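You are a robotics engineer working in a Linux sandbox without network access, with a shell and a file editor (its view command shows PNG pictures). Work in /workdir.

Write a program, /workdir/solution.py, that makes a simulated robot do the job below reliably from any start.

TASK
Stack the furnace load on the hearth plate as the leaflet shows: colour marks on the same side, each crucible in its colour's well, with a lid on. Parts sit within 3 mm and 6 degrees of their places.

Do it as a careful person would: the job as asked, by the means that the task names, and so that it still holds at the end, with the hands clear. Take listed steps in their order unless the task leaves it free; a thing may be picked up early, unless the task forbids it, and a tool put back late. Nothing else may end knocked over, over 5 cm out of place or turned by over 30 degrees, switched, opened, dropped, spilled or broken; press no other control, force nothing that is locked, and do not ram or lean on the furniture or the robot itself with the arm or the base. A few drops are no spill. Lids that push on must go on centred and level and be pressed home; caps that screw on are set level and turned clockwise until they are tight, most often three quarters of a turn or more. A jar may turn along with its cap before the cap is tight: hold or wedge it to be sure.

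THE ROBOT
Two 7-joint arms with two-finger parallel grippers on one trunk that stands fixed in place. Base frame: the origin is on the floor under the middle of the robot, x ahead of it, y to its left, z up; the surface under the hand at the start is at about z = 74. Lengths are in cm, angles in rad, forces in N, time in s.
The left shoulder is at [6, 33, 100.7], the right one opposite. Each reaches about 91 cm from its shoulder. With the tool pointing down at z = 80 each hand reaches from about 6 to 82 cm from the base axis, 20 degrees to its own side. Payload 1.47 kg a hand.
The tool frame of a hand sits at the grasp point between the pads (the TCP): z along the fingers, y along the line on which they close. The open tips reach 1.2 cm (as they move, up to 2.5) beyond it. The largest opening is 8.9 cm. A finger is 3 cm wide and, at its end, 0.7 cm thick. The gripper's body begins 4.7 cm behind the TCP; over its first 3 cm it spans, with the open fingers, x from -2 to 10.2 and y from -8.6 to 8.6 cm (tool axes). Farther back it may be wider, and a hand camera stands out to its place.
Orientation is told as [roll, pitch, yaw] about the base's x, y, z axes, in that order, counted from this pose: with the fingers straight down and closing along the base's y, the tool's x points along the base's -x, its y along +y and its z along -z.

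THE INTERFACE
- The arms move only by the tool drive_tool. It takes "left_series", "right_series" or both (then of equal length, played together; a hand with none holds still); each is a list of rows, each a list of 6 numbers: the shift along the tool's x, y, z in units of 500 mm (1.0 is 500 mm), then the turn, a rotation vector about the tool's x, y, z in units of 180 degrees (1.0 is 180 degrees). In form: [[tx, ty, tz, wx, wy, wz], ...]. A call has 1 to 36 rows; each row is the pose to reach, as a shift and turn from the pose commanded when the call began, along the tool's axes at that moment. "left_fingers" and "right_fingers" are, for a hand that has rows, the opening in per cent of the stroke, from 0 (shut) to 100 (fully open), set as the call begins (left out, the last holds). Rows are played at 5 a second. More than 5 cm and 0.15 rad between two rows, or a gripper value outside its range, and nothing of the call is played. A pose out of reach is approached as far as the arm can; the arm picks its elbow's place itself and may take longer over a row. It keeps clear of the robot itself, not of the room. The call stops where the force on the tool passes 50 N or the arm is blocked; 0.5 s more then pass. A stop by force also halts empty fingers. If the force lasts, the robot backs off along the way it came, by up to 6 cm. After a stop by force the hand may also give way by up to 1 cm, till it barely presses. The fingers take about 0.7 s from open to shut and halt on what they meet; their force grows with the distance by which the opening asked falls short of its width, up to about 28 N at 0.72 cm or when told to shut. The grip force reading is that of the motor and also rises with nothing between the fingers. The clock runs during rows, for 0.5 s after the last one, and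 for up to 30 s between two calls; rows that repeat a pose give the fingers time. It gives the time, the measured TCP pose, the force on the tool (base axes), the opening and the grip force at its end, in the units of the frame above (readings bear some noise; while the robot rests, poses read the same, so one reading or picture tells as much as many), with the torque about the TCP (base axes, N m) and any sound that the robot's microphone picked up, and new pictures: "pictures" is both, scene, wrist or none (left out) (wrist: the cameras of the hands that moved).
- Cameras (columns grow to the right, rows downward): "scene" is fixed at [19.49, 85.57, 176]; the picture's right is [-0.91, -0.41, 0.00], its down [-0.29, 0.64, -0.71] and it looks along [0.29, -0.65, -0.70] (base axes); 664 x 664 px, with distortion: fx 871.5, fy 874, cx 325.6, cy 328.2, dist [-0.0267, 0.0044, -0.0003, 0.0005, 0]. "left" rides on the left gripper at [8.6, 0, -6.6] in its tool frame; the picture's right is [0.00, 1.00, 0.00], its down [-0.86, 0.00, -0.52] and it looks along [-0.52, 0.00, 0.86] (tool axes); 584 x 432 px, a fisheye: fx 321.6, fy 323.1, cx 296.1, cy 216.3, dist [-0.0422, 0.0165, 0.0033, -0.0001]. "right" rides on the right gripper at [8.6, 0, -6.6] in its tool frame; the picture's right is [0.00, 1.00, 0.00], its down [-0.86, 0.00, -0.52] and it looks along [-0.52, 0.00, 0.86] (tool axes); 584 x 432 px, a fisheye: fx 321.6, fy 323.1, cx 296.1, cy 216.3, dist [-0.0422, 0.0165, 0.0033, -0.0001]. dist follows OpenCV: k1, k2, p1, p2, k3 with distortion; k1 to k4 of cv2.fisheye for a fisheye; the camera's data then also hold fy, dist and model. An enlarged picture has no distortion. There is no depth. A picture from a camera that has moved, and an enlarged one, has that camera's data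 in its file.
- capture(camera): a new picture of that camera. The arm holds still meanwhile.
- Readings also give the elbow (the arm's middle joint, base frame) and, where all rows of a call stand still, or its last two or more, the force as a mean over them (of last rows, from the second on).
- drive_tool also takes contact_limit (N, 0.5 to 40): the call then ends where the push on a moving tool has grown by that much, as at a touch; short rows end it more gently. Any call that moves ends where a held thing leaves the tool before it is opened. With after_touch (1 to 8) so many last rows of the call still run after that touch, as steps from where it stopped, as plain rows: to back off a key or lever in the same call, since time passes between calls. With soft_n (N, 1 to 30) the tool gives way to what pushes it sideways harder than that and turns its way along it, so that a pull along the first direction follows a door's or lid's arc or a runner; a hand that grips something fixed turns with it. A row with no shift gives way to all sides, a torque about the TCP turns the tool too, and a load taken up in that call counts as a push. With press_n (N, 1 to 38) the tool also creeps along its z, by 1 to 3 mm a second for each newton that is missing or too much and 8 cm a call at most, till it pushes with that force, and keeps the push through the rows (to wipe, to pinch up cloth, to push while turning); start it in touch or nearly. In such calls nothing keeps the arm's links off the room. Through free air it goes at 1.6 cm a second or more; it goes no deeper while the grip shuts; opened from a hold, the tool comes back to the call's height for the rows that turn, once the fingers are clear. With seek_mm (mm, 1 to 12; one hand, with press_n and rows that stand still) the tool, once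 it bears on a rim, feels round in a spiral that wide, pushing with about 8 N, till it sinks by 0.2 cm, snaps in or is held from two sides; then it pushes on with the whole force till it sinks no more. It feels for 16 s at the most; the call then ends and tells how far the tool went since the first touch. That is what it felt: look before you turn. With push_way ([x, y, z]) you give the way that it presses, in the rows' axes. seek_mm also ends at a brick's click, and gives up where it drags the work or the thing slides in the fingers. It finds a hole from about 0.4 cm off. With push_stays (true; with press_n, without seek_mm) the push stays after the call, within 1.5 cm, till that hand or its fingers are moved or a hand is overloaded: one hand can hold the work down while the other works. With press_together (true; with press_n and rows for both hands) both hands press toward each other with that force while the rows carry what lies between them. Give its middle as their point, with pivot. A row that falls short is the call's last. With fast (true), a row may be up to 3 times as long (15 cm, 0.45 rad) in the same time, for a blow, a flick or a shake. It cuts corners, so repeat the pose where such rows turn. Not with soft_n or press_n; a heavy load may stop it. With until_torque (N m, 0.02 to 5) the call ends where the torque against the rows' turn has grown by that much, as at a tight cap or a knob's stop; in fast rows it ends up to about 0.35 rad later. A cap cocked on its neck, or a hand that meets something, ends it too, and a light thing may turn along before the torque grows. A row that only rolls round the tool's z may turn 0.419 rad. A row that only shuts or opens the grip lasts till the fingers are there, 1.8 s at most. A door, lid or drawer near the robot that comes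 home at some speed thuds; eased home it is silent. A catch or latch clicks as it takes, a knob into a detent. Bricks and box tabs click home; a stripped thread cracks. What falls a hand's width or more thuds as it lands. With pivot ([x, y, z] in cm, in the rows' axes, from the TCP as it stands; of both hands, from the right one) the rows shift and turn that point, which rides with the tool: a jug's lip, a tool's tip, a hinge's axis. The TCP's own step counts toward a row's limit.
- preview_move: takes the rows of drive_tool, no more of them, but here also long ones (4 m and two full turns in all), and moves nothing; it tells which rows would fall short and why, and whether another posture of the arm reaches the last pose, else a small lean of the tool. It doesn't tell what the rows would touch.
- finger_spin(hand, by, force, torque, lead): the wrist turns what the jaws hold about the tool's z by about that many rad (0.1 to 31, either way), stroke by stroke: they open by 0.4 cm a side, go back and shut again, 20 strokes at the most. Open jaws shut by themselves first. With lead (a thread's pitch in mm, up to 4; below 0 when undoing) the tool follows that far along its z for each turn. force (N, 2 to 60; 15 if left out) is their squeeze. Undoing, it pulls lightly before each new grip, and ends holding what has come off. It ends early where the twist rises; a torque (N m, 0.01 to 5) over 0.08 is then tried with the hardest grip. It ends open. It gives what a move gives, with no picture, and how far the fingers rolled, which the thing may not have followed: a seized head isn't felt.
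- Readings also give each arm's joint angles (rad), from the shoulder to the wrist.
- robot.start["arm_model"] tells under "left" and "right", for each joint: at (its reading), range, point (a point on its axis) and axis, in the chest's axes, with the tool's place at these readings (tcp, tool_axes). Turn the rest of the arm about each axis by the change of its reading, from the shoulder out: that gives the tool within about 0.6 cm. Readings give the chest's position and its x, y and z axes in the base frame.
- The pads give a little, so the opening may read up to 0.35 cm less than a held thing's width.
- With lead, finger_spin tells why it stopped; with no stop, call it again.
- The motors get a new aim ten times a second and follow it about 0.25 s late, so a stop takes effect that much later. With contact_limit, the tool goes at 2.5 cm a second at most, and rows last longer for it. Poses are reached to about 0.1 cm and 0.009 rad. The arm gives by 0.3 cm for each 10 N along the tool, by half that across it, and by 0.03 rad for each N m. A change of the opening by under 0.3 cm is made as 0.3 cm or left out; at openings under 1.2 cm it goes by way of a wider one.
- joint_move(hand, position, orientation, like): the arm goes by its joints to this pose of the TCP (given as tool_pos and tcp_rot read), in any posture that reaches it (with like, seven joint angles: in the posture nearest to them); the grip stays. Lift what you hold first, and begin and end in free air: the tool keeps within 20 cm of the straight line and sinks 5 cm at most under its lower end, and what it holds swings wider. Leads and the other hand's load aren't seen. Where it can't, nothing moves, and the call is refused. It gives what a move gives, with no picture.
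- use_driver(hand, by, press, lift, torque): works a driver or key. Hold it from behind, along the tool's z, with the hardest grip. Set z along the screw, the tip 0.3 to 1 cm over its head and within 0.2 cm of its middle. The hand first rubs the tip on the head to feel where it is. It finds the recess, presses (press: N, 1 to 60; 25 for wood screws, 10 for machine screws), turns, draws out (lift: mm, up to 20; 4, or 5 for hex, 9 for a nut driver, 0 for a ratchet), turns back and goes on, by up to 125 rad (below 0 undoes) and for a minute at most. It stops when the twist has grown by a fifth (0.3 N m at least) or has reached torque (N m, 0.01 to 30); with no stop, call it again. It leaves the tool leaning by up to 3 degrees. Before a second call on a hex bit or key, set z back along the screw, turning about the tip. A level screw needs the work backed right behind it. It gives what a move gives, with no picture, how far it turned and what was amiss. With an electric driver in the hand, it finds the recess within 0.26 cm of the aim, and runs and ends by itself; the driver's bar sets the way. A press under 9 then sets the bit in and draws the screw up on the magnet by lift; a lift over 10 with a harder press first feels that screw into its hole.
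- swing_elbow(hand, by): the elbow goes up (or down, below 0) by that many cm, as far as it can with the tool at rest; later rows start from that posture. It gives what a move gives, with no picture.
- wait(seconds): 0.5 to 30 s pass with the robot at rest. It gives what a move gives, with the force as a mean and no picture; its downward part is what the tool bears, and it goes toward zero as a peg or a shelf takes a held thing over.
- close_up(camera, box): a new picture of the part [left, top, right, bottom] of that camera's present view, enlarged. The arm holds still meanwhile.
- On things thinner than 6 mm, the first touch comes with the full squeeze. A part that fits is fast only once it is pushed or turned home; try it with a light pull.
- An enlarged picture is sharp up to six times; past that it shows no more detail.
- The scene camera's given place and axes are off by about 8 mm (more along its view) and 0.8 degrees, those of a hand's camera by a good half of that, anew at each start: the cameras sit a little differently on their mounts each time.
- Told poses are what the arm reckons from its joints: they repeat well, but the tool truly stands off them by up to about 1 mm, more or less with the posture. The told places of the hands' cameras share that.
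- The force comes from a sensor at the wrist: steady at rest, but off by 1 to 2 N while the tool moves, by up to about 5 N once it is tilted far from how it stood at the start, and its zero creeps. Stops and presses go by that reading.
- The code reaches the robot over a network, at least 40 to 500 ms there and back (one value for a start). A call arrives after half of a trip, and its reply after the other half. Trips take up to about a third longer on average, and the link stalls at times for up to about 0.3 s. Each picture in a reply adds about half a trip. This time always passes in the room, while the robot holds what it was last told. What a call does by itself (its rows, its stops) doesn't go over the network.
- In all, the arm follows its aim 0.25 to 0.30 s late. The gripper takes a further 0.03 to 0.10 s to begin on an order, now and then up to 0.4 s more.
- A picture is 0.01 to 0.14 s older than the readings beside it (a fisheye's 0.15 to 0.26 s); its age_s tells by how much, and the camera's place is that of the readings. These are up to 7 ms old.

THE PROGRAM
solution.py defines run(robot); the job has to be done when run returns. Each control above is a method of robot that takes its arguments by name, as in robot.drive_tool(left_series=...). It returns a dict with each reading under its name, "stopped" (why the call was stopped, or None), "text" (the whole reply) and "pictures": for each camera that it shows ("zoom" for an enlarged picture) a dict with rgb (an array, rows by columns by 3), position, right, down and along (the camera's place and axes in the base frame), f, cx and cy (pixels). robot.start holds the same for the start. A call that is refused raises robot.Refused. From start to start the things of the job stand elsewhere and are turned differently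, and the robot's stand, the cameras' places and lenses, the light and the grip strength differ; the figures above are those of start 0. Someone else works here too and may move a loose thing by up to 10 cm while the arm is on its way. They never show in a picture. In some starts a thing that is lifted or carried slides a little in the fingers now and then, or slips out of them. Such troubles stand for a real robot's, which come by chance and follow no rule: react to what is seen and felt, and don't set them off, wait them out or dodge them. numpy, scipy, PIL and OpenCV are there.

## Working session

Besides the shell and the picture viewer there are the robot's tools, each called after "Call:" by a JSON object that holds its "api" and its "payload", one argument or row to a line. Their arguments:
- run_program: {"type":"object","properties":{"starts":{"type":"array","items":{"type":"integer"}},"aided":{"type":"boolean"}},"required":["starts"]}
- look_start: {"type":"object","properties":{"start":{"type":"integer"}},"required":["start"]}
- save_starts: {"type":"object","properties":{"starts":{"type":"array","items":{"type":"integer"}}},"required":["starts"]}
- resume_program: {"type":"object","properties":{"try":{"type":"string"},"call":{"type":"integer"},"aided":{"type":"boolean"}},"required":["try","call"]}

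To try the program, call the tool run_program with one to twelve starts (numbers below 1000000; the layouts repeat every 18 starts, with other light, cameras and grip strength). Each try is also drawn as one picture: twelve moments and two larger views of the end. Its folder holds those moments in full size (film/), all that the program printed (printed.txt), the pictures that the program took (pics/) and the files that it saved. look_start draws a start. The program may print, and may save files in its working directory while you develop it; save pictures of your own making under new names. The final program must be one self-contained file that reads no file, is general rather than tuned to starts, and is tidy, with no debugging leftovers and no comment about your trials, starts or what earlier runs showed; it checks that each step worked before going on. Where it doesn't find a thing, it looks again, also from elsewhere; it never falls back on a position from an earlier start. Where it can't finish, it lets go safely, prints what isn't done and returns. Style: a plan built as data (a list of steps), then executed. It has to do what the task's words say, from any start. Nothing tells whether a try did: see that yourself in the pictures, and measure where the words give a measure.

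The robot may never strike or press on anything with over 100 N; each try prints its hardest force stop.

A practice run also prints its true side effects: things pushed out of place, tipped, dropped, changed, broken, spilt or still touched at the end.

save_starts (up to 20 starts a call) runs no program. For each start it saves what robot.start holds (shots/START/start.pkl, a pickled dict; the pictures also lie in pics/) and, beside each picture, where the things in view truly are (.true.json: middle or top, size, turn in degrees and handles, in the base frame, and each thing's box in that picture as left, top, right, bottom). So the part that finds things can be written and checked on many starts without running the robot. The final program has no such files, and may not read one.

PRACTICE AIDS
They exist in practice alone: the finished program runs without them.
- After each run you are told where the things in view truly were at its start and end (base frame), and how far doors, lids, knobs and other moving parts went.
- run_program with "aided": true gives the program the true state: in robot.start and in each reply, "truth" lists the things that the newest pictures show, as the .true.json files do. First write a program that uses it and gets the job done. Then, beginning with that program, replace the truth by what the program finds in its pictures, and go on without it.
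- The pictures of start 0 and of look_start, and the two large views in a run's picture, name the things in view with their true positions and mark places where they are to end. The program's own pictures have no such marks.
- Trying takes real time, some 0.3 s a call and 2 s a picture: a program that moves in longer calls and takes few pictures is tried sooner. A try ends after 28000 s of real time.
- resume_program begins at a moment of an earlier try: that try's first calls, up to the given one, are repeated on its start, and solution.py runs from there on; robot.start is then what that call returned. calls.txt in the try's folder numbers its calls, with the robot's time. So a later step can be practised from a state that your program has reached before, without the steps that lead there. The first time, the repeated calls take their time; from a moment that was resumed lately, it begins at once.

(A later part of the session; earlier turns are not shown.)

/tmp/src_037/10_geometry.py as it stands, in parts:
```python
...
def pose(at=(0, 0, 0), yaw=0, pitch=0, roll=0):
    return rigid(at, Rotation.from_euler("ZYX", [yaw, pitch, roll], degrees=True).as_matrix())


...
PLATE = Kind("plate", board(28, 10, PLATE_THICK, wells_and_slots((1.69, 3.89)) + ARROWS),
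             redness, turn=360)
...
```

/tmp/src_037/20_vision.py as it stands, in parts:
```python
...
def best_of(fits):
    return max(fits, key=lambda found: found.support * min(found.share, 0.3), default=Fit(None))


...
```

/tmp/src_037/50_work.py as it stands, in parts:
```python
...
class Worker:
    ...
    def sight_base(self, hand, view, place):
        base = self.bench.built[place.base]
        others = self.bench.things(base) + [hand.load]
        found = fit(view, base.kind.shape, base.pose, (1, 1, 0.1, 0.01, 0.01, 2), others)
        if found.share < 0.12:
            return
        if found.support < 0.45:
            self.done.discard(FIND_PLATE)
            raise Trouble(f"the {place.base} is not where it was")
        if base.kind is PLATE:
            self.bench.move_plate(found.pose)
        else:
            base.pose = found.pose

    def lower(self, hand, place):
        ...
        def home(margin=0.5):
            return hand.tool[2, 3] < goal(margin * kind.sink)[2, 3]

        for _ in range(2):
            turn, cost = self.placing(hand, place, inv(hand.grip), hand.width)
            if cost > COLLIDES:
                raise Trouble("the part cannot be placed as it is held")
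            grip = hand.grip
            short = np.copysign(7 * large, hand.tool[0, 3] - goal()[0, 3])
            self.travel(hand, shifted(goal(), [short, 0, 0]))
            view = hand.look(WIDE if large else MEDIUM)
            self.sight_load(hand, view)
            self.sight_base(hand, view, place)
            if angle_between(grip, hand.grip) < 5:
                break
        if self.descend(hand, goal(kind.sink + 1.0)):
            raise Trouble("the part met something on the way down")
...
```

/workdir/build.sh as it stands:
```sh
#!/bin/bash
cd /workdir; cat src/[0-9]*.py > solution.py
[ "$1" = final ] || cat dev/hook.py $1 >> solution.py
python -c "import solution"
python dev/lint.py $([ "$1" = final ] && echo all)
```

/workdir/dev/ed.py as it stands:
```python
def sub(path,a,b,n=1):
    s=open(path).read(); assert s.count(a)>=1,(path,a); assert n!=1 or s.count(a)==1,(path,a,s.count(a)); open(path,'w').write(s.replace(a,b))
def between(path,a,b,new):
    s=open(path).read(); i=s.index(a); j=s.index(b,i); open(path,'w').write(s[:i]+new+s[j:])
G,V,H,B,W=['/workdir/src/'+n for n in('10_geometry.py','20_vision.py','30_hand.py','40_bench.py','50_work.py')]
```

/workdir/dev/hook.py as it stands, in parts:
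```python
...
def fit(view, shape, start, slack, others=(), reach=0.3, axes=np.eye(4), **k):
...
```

```bash
cd /workdir; cat src/20_vision.py; cat src/15_plan.py
```

```text
# ---------------------------------------------------------------- vision

class View:
    """An enlarged picture of a hand's camera, with the pose of that hand."""

    def __init__(self, picture, tool, mount, width):
        self.image = cv2.GaussianBlur(picture["rgb"].astype(np.float32), (0, 0), 0.7)
        self.focal = picture["f"]
        self.centre = np.array([picture["cx"], picture["cy"]]) - 0.5
        self.tool, self.hand = tool, gripper(round(width, 1))
        self.fields = {}
        self.use(mount)

    def use(self, mount):
        self.camera = self.tool @ mount
        self.eye = self.camera[:3, 3]

    def project(self, points):
        local = (points - self.eye) @ self.camera[:3, :3]
        return local[..., :2] / np.maximum(local[..., 2:], 0.1) * self.focal + self.centre

    def inside(self, pixels, border=4):
        return ((pixels > border) & (pixels < np.array(self.image.shape[1::-1]) - border)).all(-1)

    def scale(self, point):
        """Pixels to a cm at that point."""
        return self.focal / max((point - self.eye) @ self.camera[:3, 2], 5)

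    def sample(self, pixels):
        return cv2.remap(self.image, pixels.astype(np.float32), None, cv2.INTER_CUBIC,
                         borderMode=cv2.BORDER_REPLICATE)

    def colours(self, points):
        return self.sample(self.project(points)[None])[0].clip(1, 255)

    def shows(self, points, others=()):
        """Which points are in the picture, and neither behind the hand nor behind `others`."""
        shown = self.inside(self.project(points))
        shown[shown] = ~hidden(self.eye, points[shown], others)
        local = inv(self.tool)
        shown[shown] = ~self.hand.hides(carry(local, self.eye), carry(local, points[shown]), 0.12)
        return shown

    def field(self, key, blur):
        """The direction in which the key brightens, as unit vectors at clear edges."""
        if (key, blur) not in self.fields:
            smooth = cv2.GaussianBlur(key(np.log(self.image + 12)), (0, 0), blur)
            slope = np.dstack(np.gradient(smooth)[::-1]) * blur
            self.fields[key, blur] = slope / np.hypot(norm(slope, axis=2, keepdims=True), 0.05)
        return self.fields[key, blur]

    def outline(self, shape, at):
        points, tangents, clear = shape.outline(carry(inv(at), self.eye))
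        return carry(at, points), tangents @ at[:3, :3].T, clear

    def lefts(self, points, tangents):
        """Pixels of edge samples, and the picture's direction to the left of each edge."""
        pixels = self.project(points)
        ahead = unit(self.project(points + 0.01 * tangents) - pixels)
        return pixels, np.c_[ahead[:, 1], -ahead[:, 0]]

    def snap(self, pixels, normals, reach):
        """Offset along each normal of the best edge within `reach` pixels, and its contrast."""
        steps = np.arange(-reach - 1.5, reach + 1.6, 0.5)
        line = pixels[:, None] + steps[:, None] * normals[:, None]
        aside = (normals[:, ::-1] * [1, -1])[:, None]
        profile = sum(self.sample(line + k * aside) for k in (-1.2, 0, 1.2)) / 3
        slope = norm(profile[:, 2:] - profile[:, :-2], axis=2)
        peak = (slope[:, 1:-1] >= slope[:, :-2]) & (slope[:, 1:-1] > slope[:, 2:])
        liking = np.exp(-(steps[2:-2] / reach) ** 2)
        best = np.argmax(peak * np.sqrt(slope[:, 1:-1]) * liking, axis=1)
        rows = np.arange(len(pixels))
        before, top, after = (slope[rows, best + k] for k in range(3))
        offset = 0.25 * (before - after) / np.minimum(before - 2 * top + after, -1e-6)
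        level = norm(profile[rows, best + 2], axis=1) + 40
        return steps[best + 2] + offset.clip(-0.5, 0.5), peak[rows, best] * top / level


def hidden(eye, points, things):
    behind = np.zeros(len(points), bool)
    for thing in things:
        if len(points) and (norm(np.cross(unit(points - eye), thing.middle - eye), axis=1).min()
                            < thing.kind.shape.radius):
            local = inv(thing.pose)
            behind |= thing.kind.shape.hides(carry(local, eye), carry(local, points), 0.04)
    return behind


@dataclass
class Fit:
    pose: np.ndarray
    support: float = 0.0    # the share of the edges in sight that the picture bears out
    share: float = 0.0      # the share of the edges that are in sight


def fit(view, shape, start, slack, others=(), reach=0.3, axes=np.eye(4)):
    """Move a shape from `start` till its edges lie on those of the picture.

    `slack` says how readily it shifts along and turns about the `axes`; `reach` is how far off
    the start may be.
    """
    at, axes = start.copy(), axes[:3, :3]
    stiffness = 1 / (np.r_[slack[:3], np.radians(slack[3:])] + 1e-6) ** 2
    moved = np.zeros(6)
    scale = view.scale(carry(at, shape.middle))
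    blur = max(0.35, 0.01 * scale)
    for search in np.geomspace(max(reach * scale, 2.5), 2, 5):
        points, tangents, clear = view.outline(shape, at)
        shown = view.shows(points, others)
        if shown.sum() < 12:
            return Fit(start)
        points = points[shown]
        pixels, normals = view.lefts(points, tangents[shown])
        offsets, contrast = view.snap(pixels, normals, search)
        pivot = carry(at, shape.middle)
        motions = [np.broadcast_to(axis, points.shape) for axis in axes.T]
        motions += [np.cross(axis, points - pivot) for axis in axes.T]
        rates = np.stack([((view.project(points + 1e-3 * motion) - pixels) * normals).sum(1) / 1e-3
                          for motion in motions], axis=1)
        trust = np.clip(contrast / 0.03, 0, 1) ** 2 * 0.1 / blur ** 2
        step = np.zeros(6)
        for spread in np.geomspace(search, max(0.2 * search, 1.5 * blur), 5):
            misfit = offsets - rates @ step
            weighted = rates.T * trust / (1 + (misfit / spread) ** 2) ** 2
            step = np.linalg.solve(weighted @ rates + np.diag(stiffness),
                                   weighted @ offsets - stiffness * moved)
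        moved += step
        turn = Rotation.from_rotvec(axes @ step[3:]).as_matrix()
        at = rigid(pivot + axes @ step[:3] - turn @ pivot, turn) @ at
    found = (abs(offsets - rates @ step) < 2.5 * blur) & (contrast > 0.012)
    counted = clear[shown] | found
    return Fit(at, found.sum() / max(counted.sum(), 1), shown.mean())


def best_of(fits):
    return max(fits, key=lambda found: found.support * min(found.share, 0.3), default=Fit(None))


def scan(view, kind, rests, middle, span, step):
    """Try the poses `rests` all over a square round `middle`; give the best matches with scores."""
    field = view.field(kind.key, round(max(0.6 * step * view.scale(middle), 1), 1))
    tiles = int(np.ceil(span / (10 * step)))
    ticks = (np.arange(20 * tiles) - 10 * tiles) * step
    grid = middle + np.stack(np.meshgrid(ticks, ticks, 0), -1)[:, :, 0]
    scores = np.zeros((len(rests), *grid.shape[:2]), np.float32)
    for row, column in product(range(0, len(ticks), 20), repeat=2):
        tile = np.s_[row:row + 20, column:column + 20]
        spots = grid[tile].reshape(-1, 3)
        if not view.inside(view.project(spots)).any():
            continue
        for rest, score in zip(rests, scores):
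            points, tangents, clear = view.outline(kind.shape, shifted(rest, spots.mean(0)))
            if clear.sum() < 12:
                continue
            kept = np.flatnonzero(clear)[thinned(points[clear], max(step, kind.shape.radius / 9))]
            normals = view.lefts(points[kept], tangents[kept])[1]
            pixels = view.project(points[kept] - spots.mean(0) + spots[:, None])
            slopes = cv2.remap(field, pixels.astype(np.float32), None, cv2.INTER_LINEAR)
            score[tile] = np.einsum("spk,pk->s", slopes, normals).reshape(20, 20) / len(kept)
    best = scores.max(0)
    peaks = np.argwhere((best == cv2.dilate(best, np.ones((7, 7)))) & (best > 0.3))
    return sorted(((best[r, c], shifted(rests[scores[:, r, c].argmax()], grid[r, c]))
                   for r, c in peaks), key=lambda match: -match[0])


HUES = {"red": 6, "orange": 28, "yellow": 50, "green": 129, "blue": 226, "purple": 272, "pink": 333}


def tint_of(view, at, others):
    """The colour of a crucible against its white body: from above of its powder, else its band."""
    eye = carry(inv(at), view.eye)
    powder = carry(at, circle(0.3, 2.7, sides=8))
    if norm(unit(eye)[:2]) < 0.55 and view.shows(powder, others).all():
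        rim = view.colours(carry(at, circle(1.25, CRUCIBLE_HIGH)))
        return np.median(view.colours(powder), axis=0) / np.percentile(rim, 80, axis=0)
    angles = np.arctan2(eye[1], eye[0]) + np.linspace(-0.9, 0.9, 9)
    facing = np.c_[np.cos(angles), np.sin(angles), 0 * angles]
    below, band, above = (carry(at, facing * 1.3 + UP * z) for z in (0.8, 1.75, 2.7))
    shown = view.shows(band, others) & view.shows(above, others)
    if shown.sum() < 3 or norm(view.project(band) - view.project(above), axis=1).mean() < 5.5:
        return None
    lower = view.colours(below) * view.shows(below, others)[:, None]
    white = np.maximum(view.colours(above), lower)
    return np.median((view.colours(band) / white)[shown], axis=0)


def colour_of(view, at, others):
    tint = tint_of(view, at, others)
    if tint is None:
        return None
    if np.ptp(tint) < 0.15:
        return "black" if tint.max() < 0.3 else None
    hue = 360 * rgb_to_hsv(*tint)[0]
    return min(HUES, key=lambda name: abs(wrap(hue - HUES[name])))


def hue_of(view, at, points, others):
    """Logs of red and of blue over green at these points of a thing."""
    points = carry(at, points)
    shown = view.shows(points, others)
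    if shown.sum() < 3:
        return None
    red, green, blue = np.log(view.colours(points[shown])).T
    return np.c_[red - green, blue - green]


def clarity(view, kind, at, others):
    """How clearly a thing at this pose stands out bright all along its outline, from -1 to 1."""
    points, tangents, clear = view.outline(kind.shape, at)
    kept = clear & view.shows(points, others)
    if not kept.any():
        return 0
    pixels, normals = view.lefts(points[kept], tangents[kept])
    field = view.field(kind.key, max(round(0.05 * view.scale(at[:3, 3])), 1))
    slopes = cv2.remap(field, pixels[None].astype(np.float32), None, cv2.INTER_LINEAR)[0]
    return (slopes * normals).sum(1).mean()


def marking(view, at, others):
    """How much a board at this pose stands out from its bare surface where the marks belong."""
    marks, bare = (carry(at, [(x - aside * np.sign(x), MARK_Y, 0) for x in WELLS])
                   for aside in (0, 1.5))
    shown = view.shows(marks, others) & view.shows(bare, others)
    contrast = norm(np.log(view.colours(marks) / view.colours(bare)), axis=1)
    return contrast[shown].mean() if shown.any() else 0.15


def painted(view, kind, at, others):
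    """Whether the colours at this pose are those of the kind."""
    if kind in (PLATE, SHELF):
        return marking(view, at, others) >= marking(view, at @ pose(yaw=180), others)
    if kind is LID:
        hue = hue_of(view, at, np.vstack([circle(1.1, 0.8, sides=12), [0, 0, 1.9]]), others)
        return (hue is not None and clarity(view, kind, at, others) > 0.7
                and (abs(np.median(hue, axis=0) - [0.07, -0.13]) < 0.24).all())
    if kind is PROP:
        heights = (1, 3, 5) if lies(at) else (7.7,)
        hue = hue_of(view, at, cuboid((-0.3, 0, 0.3), (-0.8, 0, 0.8), heights), others)
        return hue is None or (abs(np.median(hue, axis=0) - [0.15, -0.3]) < 0.35).all()
    if kind is RING:
        hue = hue_of(view, at, circle(0.75, 0.9, sides=12), others)
        return hue is not None and (np.median(hue, axis=0) * [-1, 1] > [0.5, -0.35]).all()
    return True


# ---------------------------------------------------------------- the plan

@dataclass(eq=False)
class Place:
    """Where a part belongs: on `base`, at the pose `seat` in the frame of that base."""
    name: str
    kind: Kind
    base: str
    seat: np.ndarray
    colour: str = None

    def takes(self, thing):
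        return thing.kind is self.kind and thing.colour == self.colour


@dataclass
class Step:
    name: str
    action: str     # a method of Worker
    arguments: tuple = ()


FIND_PLATE = "find the plate"


def tier(base, colours):
    crucibles = [Place(f"{colour} crucible", CRUCIBLE, base, pose((x, 0, -CRUCIBLE.sink)), colour)
                 for colour, x in zip(colours, WELLS)]
    on_top = pose((0, 0, CRUCIBLE_HIGH - LID.sink))
    lids = [Place(f"lid of the {place.name}", LID, place.name, on_top) for place in crucibles]
    return crucibles + lids


def make_plan():
    props = [Place(f"{which} prop", PROP, "plate", pose((x, 0, -PROP.sink)))
             for which, x in zip(("first", "second"), SLOTS)]
    ring = Place("firing ring", RING, "plate", pose(PEG))
    shelf = Place("shelf", SHELF, "plate", pose((0, 0, SHOULDER_HIGH - PROP.sink + SHELF_THICK)))
    lower, upper = [*props, ring, *tier("plate", LOWER_TIER)], [shelf, *tier("shelf", UPPER_TIER)]
    return [Step("turn the wrists to the front", "unfold"),
            Step(FIND_PLATE, "survey"),
            Step("calibrate the left camera", "calibrate", (0,)),
            Step("calibrate the right camera", "calibrate", (1,)),
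            Step("find the parts", "take_stock"),
            *[Step(place.name, "put", (place,)) for place in lower],
            Step("inspect the lower tier", "survey"),
            *[Step(place.name, "put", (place,)) for place in upper],
            Step("inspect the upper tier", "survey"),
            Step("take the hands away", "withdraw")]
```

```bash
cd /workdir; cat src/40_bench.py; cat src/10_geometry.py
```

```text
# ---------------------------------------------------------------- what stands where

PARTS = (SHELF, LEAFLET, PROP, CRUCIBLE, LID, RING)
LEAFLET_SLOPE, TRAY_FLOOR = 60, 0.4
ANY_FLOOR = 0.28    # a height from which a fit finds both the table and a tray's floor
LEANS = (40, 118)   # tilts at which a fallen part may rest against another, either end up

# How readily a fit may shift along and turn about x, y and z.
LEVEL = (1, 1, 0.12, 0.01, 0.01, 8)
TIPPY = (1, 1, 0.25, 10, 10, 8)
HELD = (0.04, 0.04, 0.2, 0.5, 0.8, 0.5)
TILTS = {SHELF: ((0, 12), (0, -12), (0, 24), (0, -24), (4, 0), (-4, 0))}


def upright(at):
    return pose(at[:3, 3], yaw_of(at))


def turned_round(kind, at):
    """The poses in which a long thing fills about the same spot the other way round."""
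    axis = at[:3, 1] if leans(at) else UP
    turn = rigid(0, Rotation.from_rotvec(np.pi * axis).as_matrix())
    middles = [pose(carry(at, kind.shape.middle - UP * lower))
               for lower in ((0, 0.45) if kind is PROP else (0,))]
    return [middle @ turn @ inv(middle) @ at for middle in middles]


def grounded(kind, at):
    return raised(at, -Thing(kind, at).heights.min())


def postures(kind):
    """The ways in which a thing can rest on the origin: standing, and then lying."""
    lying = [pose(UP * flank, 0, 88 if kind.round else 90) @ pose(-kind.shape.middle, -yaw)
             for (yaw, _), flank in zip(kind.grips, kind.flanks)]
    return [grounded(kind, pose()), *lying]


def rests(kind, how):
    """The poses in which to look for a thing that is standing, lying or leaning over the origin."""
    if kind is LEAFLET:
        return [pose((0, 0, 0.2), yaw, 0, LEAFLET_SLOPE) @ pose((0, 14.85, 0))
                for yaw in range(-110, -65, 5)]
    standing, *lying = postures(kind)
    leaning = [grounded(kind, pose(pitch=tilt) @ pose(-kind.shape.middle)) for tilt in LEANS]
    if how == "standing":
        ways, yaws = [standing], [0] if kind.round else range(0, 180, 15 if kind is PROP else 5)
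    else:
        ways, yaws = lying if how == "lying" else leaning, range(0, 360, 12)
    return [pose((0, 0, 0 if kind is PLATE else ANY_FLOOR), yaw) @ way
            for way, yaw in product(ways, yaws)]


class Bench:
    """The things as they were last seen."""

    def __init__(self):
        self.table = 74.0
        self.loose = []
        self.built = {}     # the plate and what has been put on it, by name

    def things(self, *but):
        return [thing for thing in [*self.built.values(), *self.loose] if thing not in but]

    def known(self, kind):
        return [thing for thing in self.things() if thing.kind is kind]

    def safe_level(self):
        """The height above which nothing is in the way."""
        return 1.6 + max([self.table + 8.1] + [thing.heights.max() for thing in self.things()
                                               if thing.kind is not LEAFLET])

    def seat(self, place):
        return self.built[place.base].pose @ place.seat

    def move_plate(self, to):
        """What stands on the plate moves along with it."""
        change = upright(to) @ inv(self.built["plate"].pose)
        for thing in self.built.values():
            thing.pose = change @ thing.pose

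    def floors(self, kind):
        """The heights on which a thing that has fallen may come to rest."""
        bearers = map(self.known, (PLATE, PROP if kind is SHELF else SHELF))
        return [self.table, *(things[0].heights.max() for things in bearers if things)]

    def find_plate(self, view, middle):
        """Look for the plate where it was, then all round `middle`; tell whether it is there."""
        plate = self.built.get("plate")
        matches = scan(view, PLATE, rests(PLATE, "standing"), np.r_[middle, self.table], 20, 0.7)
        starts = [start @ pose(yaw=turn) for _, start in matches[:3] for turn in (0, 180)]
        fits = []
        for start in starts + [plate.pose] if plate else starts:
            riders = [Thing(thing.kind, start @ inv(plate.pose) @ thing.pose)
                      for thing in self.built.values() if thing is not plate]
            found = fit(view, PLATE.shape, start, (1, 1, 0.5, 0.5, 0.5, 8), riders, reach=1)
            if (found.support > 0.78 and found.share > 0.15
                    and painted(view, PLATE, found.pose, riders)
                    and not (riders and angle_between(found.pose, plate.pose) > 90)):
                fits.append(found)
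        if fits:
            self.built.setdefault("plate", Thing(PLATE, np.eye(4)))
            self.move_plate(max(fits, key=lambda found: found.support).pose)
        return bool(fits)

    def measure(self, view, kind, start, others, reach=0.45):
        """Fit a thing that stands free; it is taken as level unless it clearly tilts."""
        if kind is LEAFLET:
            return fit(view, kind.shape, start, (2, 2, 0.5, 3, 3, 5), others, reach)

        def lifted(at, by):
            """The pose that looks the same from the camera, but is higher."""
            ray = view.eye - carry(at, kind.shape.middle)
            return shifted(at, ray / ray[2] * by)

        def height(at):
            return Thing(kind, at).heights.min() - self.table

        shape = LYING_PROP if kind is PROP and fallen(start) else kind.shape
        top, middle = pose(UP * shape.corners[:, 2].max()), pose(shape.middle)
        level = start if fallen(start) else upright(start @ top) @ inv(top)
        floors = (TRAY_FLOOR, 0) if height(level) < 1 else (height(level),)
        starts = [lifted(level, floor - height(level)) for floor in floors]
        found = best_of(fit(view, shape, at, TIPPY if leans(at) else LEVEL, others, reach)
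                        for at in starts)
        if 0.35 < found.support < 0.9:
            tilts = [(0, 0), *TILTS.get(kind, ((14, 0), (-14, 0), (0, 14), (0, -14)))]
            spins = (0, -16, 16) if shape is LYING_PROP else (0,)
            starts = [start] + [found.pose @ middle @ pose(0, spin, *tilt) @ inv(middle)
                                for spin, tilt in product(spins, tilts)]
            tipped = best_of(fit(view, shape, at, TIPPY, others, reach) for at in starts)
            if tipped.support > max(found.support + 0.1, 0.84):
                found = tipped
        return Fit(lifted(found.pose, max(-height(found.pose), 0)), found.support, found.share)

    def recognise(self, view, kind, start, others, reach=0.45, doubt=0.65):
        """The thing near that pose, if the picture bears one out."""
        two_ways = kind is SHELF or (kind.flanks and fallen(start))
        starts = [start, *turned_round(kind, start)] if two_ways else [start]
        fits = [self.measure(view, kind, at, others, reach) for at in starts]
        found = best_of(found for found in fits if painted(view, kind, found.pose, others))
        if found.support < doubt or found.share < (0.55 if kind.shape.radius < 5 else 0.25):
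            return None
        if hidden(view.eye, carry(found.pose, kind.shape.corners), self.known(LEAFLET)).any():
            return None
        colour = colour_of(view, found.pose, others) if kind is CRUCIBLE else None
        return Thing(kind, found.pose, colour) if colour or kind is not CRUCIBLE else None

    def discover(self, view, kind, middle, span, how="standing"):
        """Add the things of a kind that are new round `middle`, and rest at its height."""
        step = 0.25 if kind.round else 0.3 if kind is PROP else 0.7
        matches = scan(view, kind, rests(kind, how), middle, span, step)
        for score, start in matches[:4 + 3 * kind.count]:
            others = self.things()
            core = carry(start, kind.shape.middle[None])
            if any(other.gap(core) < 0.5 for other in others):
                continue
            doubts = {CRUCIBLE: 0.75, PROP: 0.89 if how == "standing" else 0.81}
            doubt = doubts.get(kind, max(1.4 - score, 0.7))
            thing = doubt < 1 and self.recognise(view, kind, start, others, 1.5 * step, doubt)
            if thing and self.add(thing) and kind.count == 1:
                break

    def add(self, thing):
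        """Note a loose thing. If it is the only one of its sort, it is no longer where it was."""
        twins = [old for old in self.known(thing.kind)
                 if old.colour == thing.colour and (thing.colour or thing.kind.count == 1)]
        if any(old not in self.loose for old in twins):
            return False
        self.loose = [old for old in self.loose if old not in twins] + [thing]
        return True

    def refresh(self, view, middle, span, sought=None):
        """Correct, drop and add loose things round `middle`, as the picture shows them.

        If one of the kind `sought` is still missing then, it may have fallen over.
        """
        for thing in [thing for thing in self.loose if thing.kind is not LEAFLET]:
            others = self.things(thing)
            points = view.outline(thing.kind.shape, thing.pose)[0]
            enough = len(points) * (0.4 if thing.kind is SHELF else 0.8)
            if norm((thing.middle - middle)[:2]) > span:
                continue
            if view.shows(points, others).sum() <= enough:
                if any(other.gap(thing.middle[None]) < 0 for other in others):
                    self.loose.remove(thing)
            elif seen := self.recognise(view, thing.kind, thing.pose, others):
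                thing.pose, thing.colour = seen.pose, seen.colour
            else:
                self.loose.remove(thing)
        for kind in PARTS:
            if kind.round or len(self.known(kind)) < kind.count:
                self.discover(view, kind, np.r_[middle[:2], self.table], span)
        if sought:
            ways = list(product(self.floors(sought), ("standing", "lying")))[1:]
            for floor, how in [*ways, (self.table, "leaning")]:
                if len(self.known(sought)) < sought.count and (sought.flanks or how == "standing"):
                    self.discover(view, sought, np.r_[middle[:2], floor], span, how)

    def sits(self, view, place):
        """Whether the picture shows a part in its place; None if too little of it is in sight."""
        thing = self.built[place.name]
        others = self.things(thing)
        shape = SEATED_LID if thing.kind is LID else thing.kind.shape
        found = fit(view, shape, thing.pose, (1, 1, 0.15, 5, 5, 3), others)
        if found.share < 0.35:
            return None
        thing.pose = found.pose
        miss = inv(self.seat(place)) @ found.pose
        askew = 0 if thing.kind.round else abs(wrap(2 * yaw_of(miss))) / 2
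        if (found.support < 0.6 or norm(miss[:2, 3]) > 0.4 or not -0.6 < miss[2, 3] < 0.33
                or max(tilt_of(miss), askew) > (1.5 if thing.kind is SHELF else 6)):
            return False
        thing.pose = pose((*found.pose[:2, 3], self.seat(place)[2, 3]), yaw_of(found.pose))
        return True

    def spare_places(self, kind):
        """For each posture the free spots on the table, between the plate and the robot."""
        def room(place):
            skin = carry(self.seat(place), kind.shape.skin)
            return min(thing.gap(skin) for thing in self.things())

        front = -12 * np.sign(self.built["plate"].pose[0, 1])
        for posture in postures(kind):
            spots = [Place("spare part", kind, "plate", shifted(posture, (x, front, -PLATE_THICK)))
                     for x in (0, 5, -5, 10, -10)]
            most = max(map(room, spots))
            yield [spot for spot in spots if room(spot) > most - 0.3]
"""Stack the furnace load on the hearth plate, in the order of the leaflet.

Everything is found with the hand cameras, by fitting the edges of known shapes to enlarged
pictures. Lengths are in cm, angles in degrees; a pose is a 4 x 4 matrix in the base frame.
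"""
from collections import Counter, deque
from colorsys import rgb_to_hsv
from contextlib import suppress
from dataclasses import dataclass
from functools import lru_cache
from itertools import chain, product

import cv2
import numpy as np
from numpy.linalg import inv, norm
from scipy.optimize import least_squares
from scipy.spatial import ConvexHull
from scipy.spatial.transform import Rotation


class Trouble(Exception):
    """A try at a step failed; a fresh look and another try may help."""


class Dropped(Trouble):
    """The load has left the fingers."""


class FellShort(Trouble):
    """The arm has not got as far as it was sent."""


# ---------------------------------------------------------------- poses

UP = np.array([0.0, 0.0, 1.0])
FLIP = np.diag([1.0, -1.0, -1.0, 1.0])


def rigid(at, rotation):
    matrix = np.eye(4)
    matrix[:3, :3], matrix[:3, 3] = rotation, at
    return matrix


def pose(at=(0, 0, 0), yaw=0, pitch=0, roll=0):
    return rigid(at, Rotation.from_euler("ZYX", [yaw, pitch, roll], degrees=True).as_matrix())


def tool_pose(at, yaw, lean=0, roll=0):
    """The camera stands out towards `yaw`; `lean` swings the fingers that way too."""
    return pose(at, yaw, -lean, roll) @ FLIP


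def shifted(matrix, by):
    return rigid(matrix[:3, 3] + by, matrix[:3, :3])


def raised(matrix, by):
    return shifted(matrix, UP * by)


def carry(matrix, points):
    return np.asarray(points, float) @ matrix[:3, :3].T + matrix[:3, 3]


def unit(vectors):
    return vectors / np.maximum(norm(vectors, axis=-1, keepdims=True), 1e-9)


def wrap(angle):
    return (angle + 180) % 360 - 180


def yaw_of(matrix):
    return np.degrees(np.arctan2(matrix[1, 0], matrix[0, 0]))


def tilt_of(matrix):
    return np.degrees(np.arccos(np.clip(matrix[2, 2], -1, 1)))


def fallen(matrix):
    return tilt_of(matrix) > 30


def lies(matrix):
    return tilt_of(matrix) > 50


def leans(matrix):
    return fallen(matrix) and abs(tilt_of(matrix) - 90) > 10


def angle_between(a, b):
    return np.degrees(Rotation.from_matrix(a[:3, :3].T @ b[:3, :3]).magnitude())


def distance(a, b):
    return norm(a[:3, 3] - b[:3, 3])


# ---------------------------------------------------------------- shapes

def circle(radius, z, x=0.0, y=0.0, sides=40):
    angles = np.arange(sides) * 2 * np.pi / sides
    return np.c_[x + radius * np.cos(angles), y + radius * np.sin(angles), np.full(sides, z)]


def oblong(length, width, z, x=0.0, y=0.0):
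    corners = np.array([[-1, -1, 0], [1, -1, 0], [1, 1, 0], [-1, 1, 0]])
    return corners * [length / 2, width / 2, 0] + [x, y, z]


def cuboid(xs, ys, zs):
    return np.array(list(product(xs, ys, zs)), float)


def drum(radius, low, high, x=0.0, y=0.0):
    return np.vstack([circle(radius, z, x, y, sides=16) for z in (low, high)])


def along(starts, ends, side_a, side_b, mark, spacing=0.22, trim=0.12):
    """Edge samples, in rows of: point, tangent, normals of the two faces, mark, clearness."""
    rows = []
    for start, end, a, b in zip(starts, ends, side_a, side_b):
        length = norm(end - start)
        count = int(min(length / spacing, 12 + 1.5 * length))
        steps = np.linspace(trim, length - trim, count) / length if count > 1 else [0.5]
        rows += [np.r_[start + (end - start) * s, (end - start) / length, a, b, mark, 1]
                 for s in steps]
    return np.array(rows).reshape(-1, 14)


def loft(rings, marks=None, first=-UP, creased=False):
    """Edge samples of the surface through `rings`, which begins with a face normal to `first`.

    An edge shows where it is an outline. The rings in `marks` show anyway: +1 where the surface
    turns brighter there, -1 where it turns darker. So do the edges between rings, if `creased`.
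    """
    marks = marks or {}
    sides = len(rings[0])
    faces = [np.tile(first, (sides, 1))]
    faces += [unit(np.cross(np.roll(low, -1, 0) - low, high - low))
              for low, high in zip(rings, rings[1:])]
    faces.append(np.tile(UP, (sides, 1)))
    edges = [along(ring, np.roll(ring, -1, 0), faces[i + 1], faces[i], marks.get(i, 0))
             for i, ring in enumerate(rings)]
    for low, high, face in zip(rings, rings[1:], faces[1:]):
        if norm(high[0] - low[0]) > 0.4:
            edges.append(along(low, high, np.roll(face, 1, 0), face, creased))
    return np.vstack(edges)


def lathe(profile, marks=None, first=-UP):
    return loft([circle(radius, z) for radius, z in profile], marks, first)


def inlay(outline):
    return loft([np.asarray(outline, float)], {0: -1}, first=UP)


def faint(edges):
    """Edges that help where they show, but may well not show."""
    return np.c_[edges[:, :13], np.zeros(len(edges))]


def planes_of(points):
    return np.unique(ConvexHull(points).equations.round(4), axis=0)


def thinned(points, spacing):
    """The indices of one point for each cell of that size."""
    return np.unique((points / spacing).round(), axis=0, return_index=True)[1]


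def skin_of(corners):
    """Points spread over a convex lump, its corners among them."""
    weights = np.array([(a, b, 8 - a - b) for a in range(9) for b in range(9 - a)]) / 8
    points = (weights @ corners[ConvexHull(corners).simplices]).reshape(-1, 3)
    spacing = max(0.6, np.ptp(corners, axis=0).max() / 8)
    return np.vstack([corners, points[thinned(points, spacing)]])


class Shape:
    """Edges for the cameras, and convex lumps for hiding and colliding."""

    def __init__(self, edges, lumps):
        self.edges = np.vstack(edges) if edges else None
        self.planes = [planes_of(lump) for lump in lumps]
        self.corners = np.vstack(lumps)
        self.skin = np.vstack([skin_of(lump) for lump in lumps])
        self.middle = (self.corners.min(0) + self.corners.max(0)) / 2
        self.radius = norm(self.corners - self.middle, axis=1).max()

    def depth(self, points):
        """About how far outside the shape these points of its own frame are."""
        return np.min([(points @ p[:, :3].T + p[:, 3]).max(-1) for p in self.planes], axis=0)

    def hides(self, eye, points, grown):
        hidden = np.zeros(len(points), bool)
        for planes in self.planes:
            start = planes[:, :3] @ eye + planes[:, 3] - grown
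            slope = (points - eye) @ planes[:, :3].T
            cross = -start / np.where(abs(slope) < 1e-9, 1e-9, slope)
            enter = np.where(slope < 0, cross, 0).max(1)
            hidden |= (0 < enter) & (enter < np.where(slope >= 0, cross, 1).min(1).clip(max=1))
        return hidden

    def outline(self, eye):
        """The edge samples that `eye` sees: points, tangents with the body left, clearness."""
        points, tangents, marks = self.edges[:, :3], self.edges[:, 3:6], self.edges[:, 12]
        left = (self.edges[:, 6:9] * (eye - points)).sum(1) > 0
        right = (self.edges[:, 9:12] * (eye - points)).sum(1) > 0
        signs = np.where(left & right, marks, left.astype(float) - right)
        shown = signs != 0
        shown[shown] = ~self.hides(eye, points[shown], -0.08)
        return points[shown], (tangents * signs[:, None])[shown], self.edges[shown, 13] > 0


def tip_length(width):
    """How far the finger tips reach beyond the TCP: they swing on links as they shut."""
    return np.sqrt(5.33 ** 2 - ((width - 1.9) / 2) ** 2) - 2.84


@lru_cache(maxsize=None)
def gripper(width):
    """The hand in its tool frame: body, plug, camera, wrist and the two fingers."""
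    tip, half = tip_length(width), width / 2
    lumps = [cuboid((-2.7, 2.7), (-5.1, 5.1), (-15, -4.4)),
             cuboid((-5, -2.7), (-1.8, 1.8), (-11.5, -7.3)),
             cuboid((6.5, 10.3), (-1.4, 1.4), (-9.5, -5.2)), drum(4.7, -28, -15)]
    finger = [np.vstack([cuboid((-across, across), (0, 0.7), (-back,))
                         for across, back in ((1.2, 0), (1.49, 0.12), (1.6, 0.4), (1.6, 4))]),
              cuboid((-0.8, 0.8), (0.7, 1.4), (-4, -0.85)),
              cuboid((-1.5, 1.5), (0.2, 1.7), (-6.5, -4)),
              np.vstack([cuboid((-1, 1), (1.7,), (-7, -4.2)), cuboid((-1, 1), (4.5,), (-9, -6))])]
    return Shape([], lumps + [(lump + [0, half, tip]) * [1, side, 1]
                              for lump in finger for side in (-1, 1)])


@lru_cache(maxsize=None)
def sweep(width):
    """Points on the hand and between its fingers, where nothing but the part may be."""
    skin = gripper(width).skin
    return np.vstack([skin, skin[skin[:, 2] > -3] * [1, 0, 1]])


# ---------------------------------------------------------------- the parts

def whiteness(image):
    return image.min(-1)


def redness(image):
    return image[..., 0]


def tealness(image):
    return image[..., 1:].min(-1) - image[..., 0]


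@dataclass(eq=False)
class Kind:
    """A sort of thing, and how it is handled."""
    name: str
    shape: Shape
    key: callable               # the mix of colours in which it stands out bright
    count: int = 1              # how many there are
    turn: int = 15              # it is the same when turned by this angle
    grips: tuple = ()           # ways to hold it: yaw of the tool, width between the pads
    grip_height: float = 0      # where on it the pads end
    leeway: float = 1.1         # how much wider the fingers open to go round it
    play: tuple = (-3, 1.5)     # how far it can slide down and up between the fingers
    sink: float = 0             # how deep it goes into its place
    flanks: tuple = ()          # if it can fall over: how high its axis lies, for each grip

    @property
    def round(self):
        return self.turn < 180


WELLS = (-7.2, -2.4, 2.4, 7.2)
LOWER_TIER = ("red", "green", "yellow", "blue")
UPPER_TIER = ("black", "pink", "purple", "orange")
SLOTS = (-11.6, 11.6)
PEG = (0.0, -3.5, 0.0)
MARK_Y = -2.1
PLATE_THICK, SHELF_THICK = 2.0, 1.1
CRUCIBLE_HIGH, SHOULDER_HIGH = 3.6, 6.8


def board(length, width, thick, details, seen_up_to=np.inf):
    """A flat thing, whose outline is seen up to some y. Its origin is the middle of its top."""
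    rim = oblong(length, width, 0)
    outline = along(rim, np.roll(rim, -1, 0), [UP] * 4,
                    [(0, -1, 0), (1, 0, 0), (0, 1, 0), (-1, 0, 0)], 1, trim=0.5)
    return Shape([outline[outline[:, 1] < seen_up_to], *details],
                 [cuboid((-length / 2, length / 2), (-width / 2, width / 2), (-thick, 0))])


def wells_and_slots(slot):
    """The details of the plate and of the shelf. Their colour marks lie towards -y."""
    return ([inlay(circle(1.35, -0.06, x)) for x in WELLS]
            + [inlay(oblong(1.8, 0.9, 0.01, x, MARK_Y)) for x in WELLS]
            + [inlay(oblong(*slot, 0, x)) for x in SLOTS])


ARROWS = [inlay([(x - 1.26, -2.82, 0), (x, -4.47, 0), (x + 1.26, -2.82, 0)]) for x in (-8.5, 8.5)]
LEAFLET = Kind("leaflet", board(42, 29.7, 0.3, [], seen_up_to=-6), whiteness, turn=360)
PLATE = Kind("plate", board(28, 10, PLATE_THICK, wells_and_slots((1.69, 3.89)) + ARROWS),
             redness, turn=360)
SHELF = Kind("shelf", board(27, 5.4, SHELF_THICK, wells_and_slots((1.09, 2.48))), redness,
             turn=360, grips=((0, 5.4), (180, 5.4)), grip_height=-0.92, leeway=0.9, sink=0.9)
POST = [oblong(1.6, 3.8, 0), oblong(1.6, 3.8, SHOULDER_HIGH)]
TENON = [oblong(1.0, 2.4, SHOULDER_HIGH), oblong(1.0, 2.4, 7.55), oblong(0.7, 2.1, 7.7)]
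PROP_LUMPS = [np.vstack(POST), cuboid((-0.5, 0.5), (-1.2, 1.2), (SHOULDER_HIGH, 7.7))]
PROP = Kind("prop", Shape([loft(POST, {1: 1}), faint(loft(TENON, first=UP))], PROP_LUMPS), redness,
            count=2, turn=180, grips=((90, 1.6), (0, 3.8)), grip_height=4.4, sink=0.8,
            flanks=(1.9, 0.8))
# On a prop that lies, the tenon stands out and tells one end from the other.
LYING_PROP = Shape([loft(POST, {0: 1, 1: 1}, creased=True), loft(TENON, first=UP)], PROP_LUMPS)
CRUCIBLE = Kind("crucible", Shape(
    [lathe([(1.19, 0), (1.25, 0.08), (1.295, 1.3), (1.34, 2.19), (1.375, 3.56), (1.325, 3.61),
            (1.2, 3.61), (1.15, 3.56), (1.15, 3.3)], {2: -1, 3: 1, 7: -1})],
    [np.vstack([circle(1.26, 0, sides=16), circle(1.38, CRUCIBLE_HIGH, sides=16)])]),
    whiteness, count=8, grips=((0, 2.7),), grip_height=1.7, sink=0.5, flanks=(1.3,))
KNOB = faint(lathe([(0.605, 0.97), (0.605, 1.81), (0.545, 1.92)], {0: -1}, first=UP))
LID_LUMPS = [drum(1.09, 0, 0.62), drum(1.5, 0.62, 0.92), drum(0.6, 0.92, 1.9)]
LID = Kind("lid", Shape(
    [faint(lathe([(0.98, 0), (1.09, 0.12), (1.09, 0.66)])),
     lathe([(1.485, 0.66), (1.485, 0.87), (0.6, 0.97)]), KNOB], LID_LUMPS),
    whiteness, count=8, grips=((0, 1.2),), grip_height=1.1, leeway=1.7, play=(-0.75, 0.3),
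    sink=0.62)
# Against a white crucible, only the upper edge of a lid's brim shows.
SEATED_LID = Shape([lathe([(1.485, 0.85), (1.485, 0.87), (0.6, 0.97)]), KNOB], LID_LUMPS)
RING = Kind("ring", Shape(
    [lathe([(0.95, 0), (1.0, 0.05), (1.0, 0.85), (0.95, 0.9), (0.55, 0.9), (0.47, 0.82),
            (0.47, 0.6)], {2: 1})],
    [drum(1.0, 0, 0.9)]),
    tealness, grips=((0, 2.0),), grip_height=0.2, sink=0.7)


@dataclass(eq=False)
class Thing:
    kind: Kind
    pose: np.ndarray
    colour: str = None
    misses: int = 0     # how often the fingers have failed to take it

    @property
    def middle(self):
        return carry(self.pose, self.kind.shape.middle)

    @property
    def heights(self):
        return carry(self.pose, self.kind.shape.corners)[:, 2]

    @property
    def lying(self):
        return lies(self.pose)

    def gap(self, points):
        """About how far the nearest of these points is from the thing, up to 3 cm."""
        near = points[norm(points - self.middle, axis=1) < self.kind.shape.radius + 3]
        return self.kind.shape.depth(carry(inv(self.pose), near)).min(initial=3)
```

```bash
cd /workdir; cat > /tmp/e1.py <<'EOF'
import sys; sys.path.insert(0,'dev')
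from ed import *
sub(V, '''def scan(view, kind''', '''def fit_around(view, shape, start, slack, others=(), reach=0.3):
    """Fit from `start`, and then from all round it, till the picture clearly agrees."""
    fits = []
    for x, y in product((0, -reach, reach), repeat=2):
        fits.append(fit(view, shape, start @ pose((x, y, 0)), slack, others, reach))
        if fits[-1].support > 0.9:
            break
    return best_of(fits)


def scan(view, kind''')
sub(H, '''    fits = []
    for x, y in product((0, -reach, reach), repeat=2):
        start = near @ pose((x, y, 0))
        fits.append(fit(view, PLATE.shape, start, (1, 1, 1, 2, 2, 3), reach=reach))
        if fits[-1].support > 0.9:
            break
    found = best_of(fits)
''', '''    found = fit_around(view, PLATE.shape, near, (1, 1, 1, 2, 2, 3), reach=reach)
''')
sub(W, '''found = fit(view, base.kind.shape, base.pose, (1, 1, 0.1, 0.01, 0.01, 2), others)
        if found.share < 0.12:''', '''found = fit_around(view, base.kind.shape, base.pose, (1, 1, 0.1, 0.01, 0.01, 2), others)
        if found.share < 0.07:''')
sub(W, 'np.copysign(7 * large,', 'np.copysign(8 * large,')
EOF
python /tmp/e1.py; ./build.sh; cat dev/hook.py; cat dev/lib.py; cat runs/038*500010*/printed.txt
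```

```text
# ======== development hook
import pickle as _pk, time as _tm, traceback as _tb, sys as _sys
np.set_printoptions(precision=2, suppress=True, linewidth=200)
_L = dict(views=[], fits=[], calls=[]); _F = None; _T = [0]
def _p(*a):
    print(f'{_T[0]:6.1f}', *a, file=_F, flush=True)
def _ps(T):
    e = Rotation.from_matrix(T[:3, :3]).as_euler('ZYX', degrees=True)
    return f'[{T[0,3]:.2f} {T[1,3]:.2f} {T[2,3]:.2f}|{e[0]:.1f} {e[1]:.1f} {e[2]:.1f}]'
_view_init = View.__init__
def _vi(self, picture, tool, mount, width):
    _view_init(self, picture, tool, mount, width); self.n = len(_L['views'])
    _L['views'].append(dict(f=picture['f'], cx=picture['cx'], cy=picture['cy'], tool=tool, mount=mount, width=width, who=_sys._getframe(2).f_code.co_name))
View.__init__ = _vi
_fit = fit
def fit(view, shape, start, slack, others=(), reach=0.3, axes=np.eye(4), **k):
    f = _fit(view, shape, start, slack, others, reach, axes, **k)
    name = next((k.name for k in (PLATE, *PARTS) if k.shape is shape), 'prop' if shape is LYING_PROP else 'lid')
    fr = _sys._getframe(1); who = []
    while fr and len(who) < 5:
        if not fr.f_code.co_name.startswith(('<', 'best_of', '_')): who.append(fr.f_code.co_name)
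        fr = fr.f_back
    _L['fits'].append(dict(view=view.n, kind=name, start=start, slack=slack, reach=reach, axes=axes, pose=f.pose, support=f.support, share=f.share, who=who, others=[(o.kind.name, o.pose) for o in others]))
    if 'recognise' not in who and who[0] not in ('calibrate', 'find_plate', 'sits') and who[0] != 'sight_load' and (who[0] != 'measure' or slack == LEVEL):
        _p(f'    v{view.n} {who[0]} {name}', _ps(f.pose), 'd', f.pose[:3, 3] - start[:3, 3], 'tool', (inv(view.tool) @ f.pose)[:3, 3], f's{f.support:.2f} sh{f.share:.2f}')
    return f
class _Robot:
    def __init__(s, r): s.r = r; s.start = r.start; s.Refused = r.Refused
    def __getattr__(s, n):
        def call(**k):
            r = getattr(s.r, n)(**k); _T[0] = r.get('time', _T[0]) or _T[0]
            _L['calls'].append((n, k, {a: b for a, b in r.items() if a != 'pictures'}))
            if n == 'drive_tool':
                h = 'left' if 'left_series' in k else 'right'
                if r['stopped'] or 'press_n' in k or 'contact_limit' in k or 'reach' in r['text'] or h + '_fingers' in k and len(k[h + '_series']) == 3:
                    _p(f"  c{len(_L['calls'])} {h}", {a: b for a, b in k.items() if 'series' not in a and a != 'push_way'}, r[h + '_tool_pos'], 'w', r[h + '_gripper_width'], 'F', r[h + '_contact_force'], 'TOUCH' if 'changed by as much' in (r['stopped'] or '') else r['stopped'] or '', ' '.join(l for l in r['text'].split('\n') if not l.startswith(('time', 'left_', 'right_', 'chest', 'stopped', 'stops so far')) and 'joints allow' not in l)[:300])
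            return r
        return call
def _wrap(cls, name, before=None, after=None):
    old = getattr(cls, name)
    def _w(self, *a, **k):
        if before: before(self, *a, **k)
        try: r = old(self, *a, **k)
        except Trouble as t:
            _p('!!', name, t); raise
        if after: after(self, r, *a, **k)
        return r
    setattr(cls, name, _w)
_wrap(Worker, 'put', lambda s, step, *a: _p('== STEP', step.name))
_wrap(Worker, 'survey', lambda s: _p('== SURVEY'), lambda s, r: _p('  plate', _ps(s.bench.built['plate'].pose)))
_wrap(Worker, 'calibrate'); _wrap(Worker, 'take_stock')
_wrap(Worker, 'set_aside', lambda s, h: _p('!! set aside'))
_wrap(Worker, 'confirm', lambda s, h: _p('!! confirm', h.name))
_wrap(Bench, 'sits', None, lambda s, r, v, p: _p('  SITS', p.name, r, _ps(inv(s.seat(p)) @ _L['fits'][-1]['pose']), 's%.2f sh%.2f' % (_L['fits'][-1]['support'], _L['fits'][-1]['share'])))
def _g0(s, h, v): s._g = h.load.pose; s._n = len(_L['fits'])
def _g1(s, r, h, v):
    F = _L['fits'][s._n:]; f = next(f for f in F if f['pose'] is h.load.pose); d = h.load.pose[:3, 3] - s._g[:3, 3]
    _p(f'    v{v.n} grip', _ps(h.grip @ FLIP), 'd', d, 's%.2f' % f['support'], 'rival %.2f' % max([g['support'] for g in F if distance(g['pose'], f['pose']) > .2], default=0), 'SLID' if norm(d) > .2 else '')
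_wrap(Worker, 'sight_load', _g0, _g1)
_lg = Worker.let_go
def _let_go(s, hand):
    l = _sys._getframe(1).f_locals
    if callable(l.get('goal')): _p('  SHORT', l['place'].name, (hand.tool - l['goal']())[:3, 3])
    return _lg(s, hand)
Worker.let_go = _let_go
_wrap(Worker, 'choose', None, lambda s, g, *a: g and _p('  grasp', g.hand.name, g.direct, _ps(g.thing.pose), 'tool', angles_of(g.thing.pose @ g.local).round(), 'w', g.width, 'cost', round(g.cost, 1)))
_wrap(Hand, 'calibrate', None, lambda s, r, v, p: _p('mount', s.name, _ps(inv(MOUNT) @ s.mount), 'plate', _ps(p.pose)))
_wrap(Worker, 'take_stock', None, lambda s, r: [_p('  ', t.colour or t.kind.name, _ps(t.pose)) for t in s.bench.things()])
_ref = Bench.refresh
def _refresh(s, view, *a, **k):
    old = list(s.loose); _ref(s, view, *a, **k)
    f = lambda L: [f'{t.colour or t.kind.name}({t.pose[0,3]:.1f},{t.pose[1,3]:.1f},t{tilt_of(t.pose):.0f})' for t in L]
    gone, new = [t for t in old if t not in s.loose], [t for t in s.loose if t not in old]
    if gone or new: _p(f'  v{view.n} refresh gone', *f(gone), 'new', *f(new))
Bench.refresh = _refresh
_run = run
def run(robot):
    global _F
    _F = open('out.txt', 'w'); t = _tm.process_time()
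    try: _run(_Robot(robot))
    except BaseException: _p(_tb.format_exc()); print(_tb.format_exc()[-600:])
    _p('cpu', _tm.process_time() - t)
    _pk.dump(_L, open('log.pkl', 'wb'))
_wrap(Hand, 'unwind', lambda s: _p('  unwind', s.name, s.joints.round()), lambda s, r: _p('   ->', s.joints.round(), _ps(s.tool @ FLIP)))
_wrap(Worker, 'give_up', lambda s: _p('!! GIVE UP', _tb.format_exc()))
import warnings; warnings.simplefilter('ignore')
import glob,pickle,sys,os
_src=''.join(open(f).read() for f in sorted(glob.glob('/workdir/src/[0-9]*.py')))
exec(compile(_src,'src','exec'))
from show import M
np.set_printoptions(precision=3,suppress=True,linewidth=200)
def draw(view,items,blockers=(),scale=1,img=None):
    im=view.image.clip(0,255).astype(np.uint8).copy() if img is None else img
    if scale!=1 and img is None: im=cv2.resize(im,None,fx=scale,fy=scale,interpolation=cv2.INTER_CUBIC)
    for shape,at in items:
        P,T,_=view.outline(shape,at)
        ok=view.shows(P,blockers);P,T=P[ok],T[ok]
        if not len(P):continue
        u,n=view.lefts(P,T);o,c=view.snap(u,n,2)
        for a,b,cc in zip(u,o,c):
            col=(0,255,0) if abs(b)<1 and cc>.012 else (255,0,0)
            cv2.circle(im,tuple((((a+.5)*scale-.5)*16).round().astype(int)),16,col,-1,cv2.LINE_AA,4)
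    return im
def oldviews(run):
    L=pickle.load(open(f'/workdir/runs/{run}/log.pkl','rb'));out=[];S={}
    for t,r in L:
        for h in('left','right'):
            if h+'_tool_pos' in r:
                S[h]=(rigid(r[h+'_tool_pos'],Rotation.from_euler('xyz',r[h+'_tcp_rot']).as_matrix()@np.diag([-1,1,-1])),r[h+'_gripper_width'])
        z=r['pictures'].get('zoom')
        if z is not None and z['rgb'].shape[0]==584:
            h='right' if t.startswith('right') else 'left'
            out.append((t,z,*S[h]))
    return out
_a=np.arcsin(.5172)
MOUNT0=rigid([8.63,0,-6.62],np.array([[0,1,0],[-np.cos(_a),0,-np.sin(_a)],[-np.sin(_a),0,np.cos(_a)]]).T)
def load(run):
    d=f'/workdir/runs/{run}';L=pickle.load(open(d+'/log.pkl','rb'))
    pics=sorted(glob.glob(d+'/pics/*_zoom.png'),key=lambda p:int(os.path.basename(p).split('_')[0]))
    def view(i):
        m=L['views'][i];return View(dict(m,rgb=cv2.imread(pics[i])[...,::-1]),m['tool'],m['mount'],m['width'])
    L['view']=view;return L
KN={k.name:k for k in (PLATE,*PARTS)}
def others(f): return [Thing(KN[n],p) for n,p in f['others']]
def tool_of(r,h): return rigid(r[h+'_tool_pos'],Rotation.from_euler('xyz',r[h+'_tcp_rot']).as_matrix()*[-1,1,-1])
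def crop(v,im,p,r):
    u=v.project(p);r=int(r*v.scale(p));return cv2.getRectSubPix(im,(2*r,2*r),tuple(map(float,u)))
def closeup(v,shape,at,oth=(),r=None,k=3):
    c=carry(at,shape.middle);r=int((r or shape.radius*1.25)*v.scale(c))
    im=cv2.copyMakeBorder(draw(v,[(shape,at)],oth,scale=k),*[r*k]*4,0);x,y=(v.project(c)*k).astype(int).clip(0,584*k)
    return im[y:y+2*r*k,x:x+2*r*k]
def MM(Z,cols=4,s=380,out='a'):
    M([z if isinstance(z,tuple) else ('',z) for z in Z],f'/workdir/v/{out}.png',cols,s)
firing ring: the part is not between the fingers
lid of the purple crucible: the fingers did not close on the part
lid of the orange crucible: the fingers did not close on the part
```

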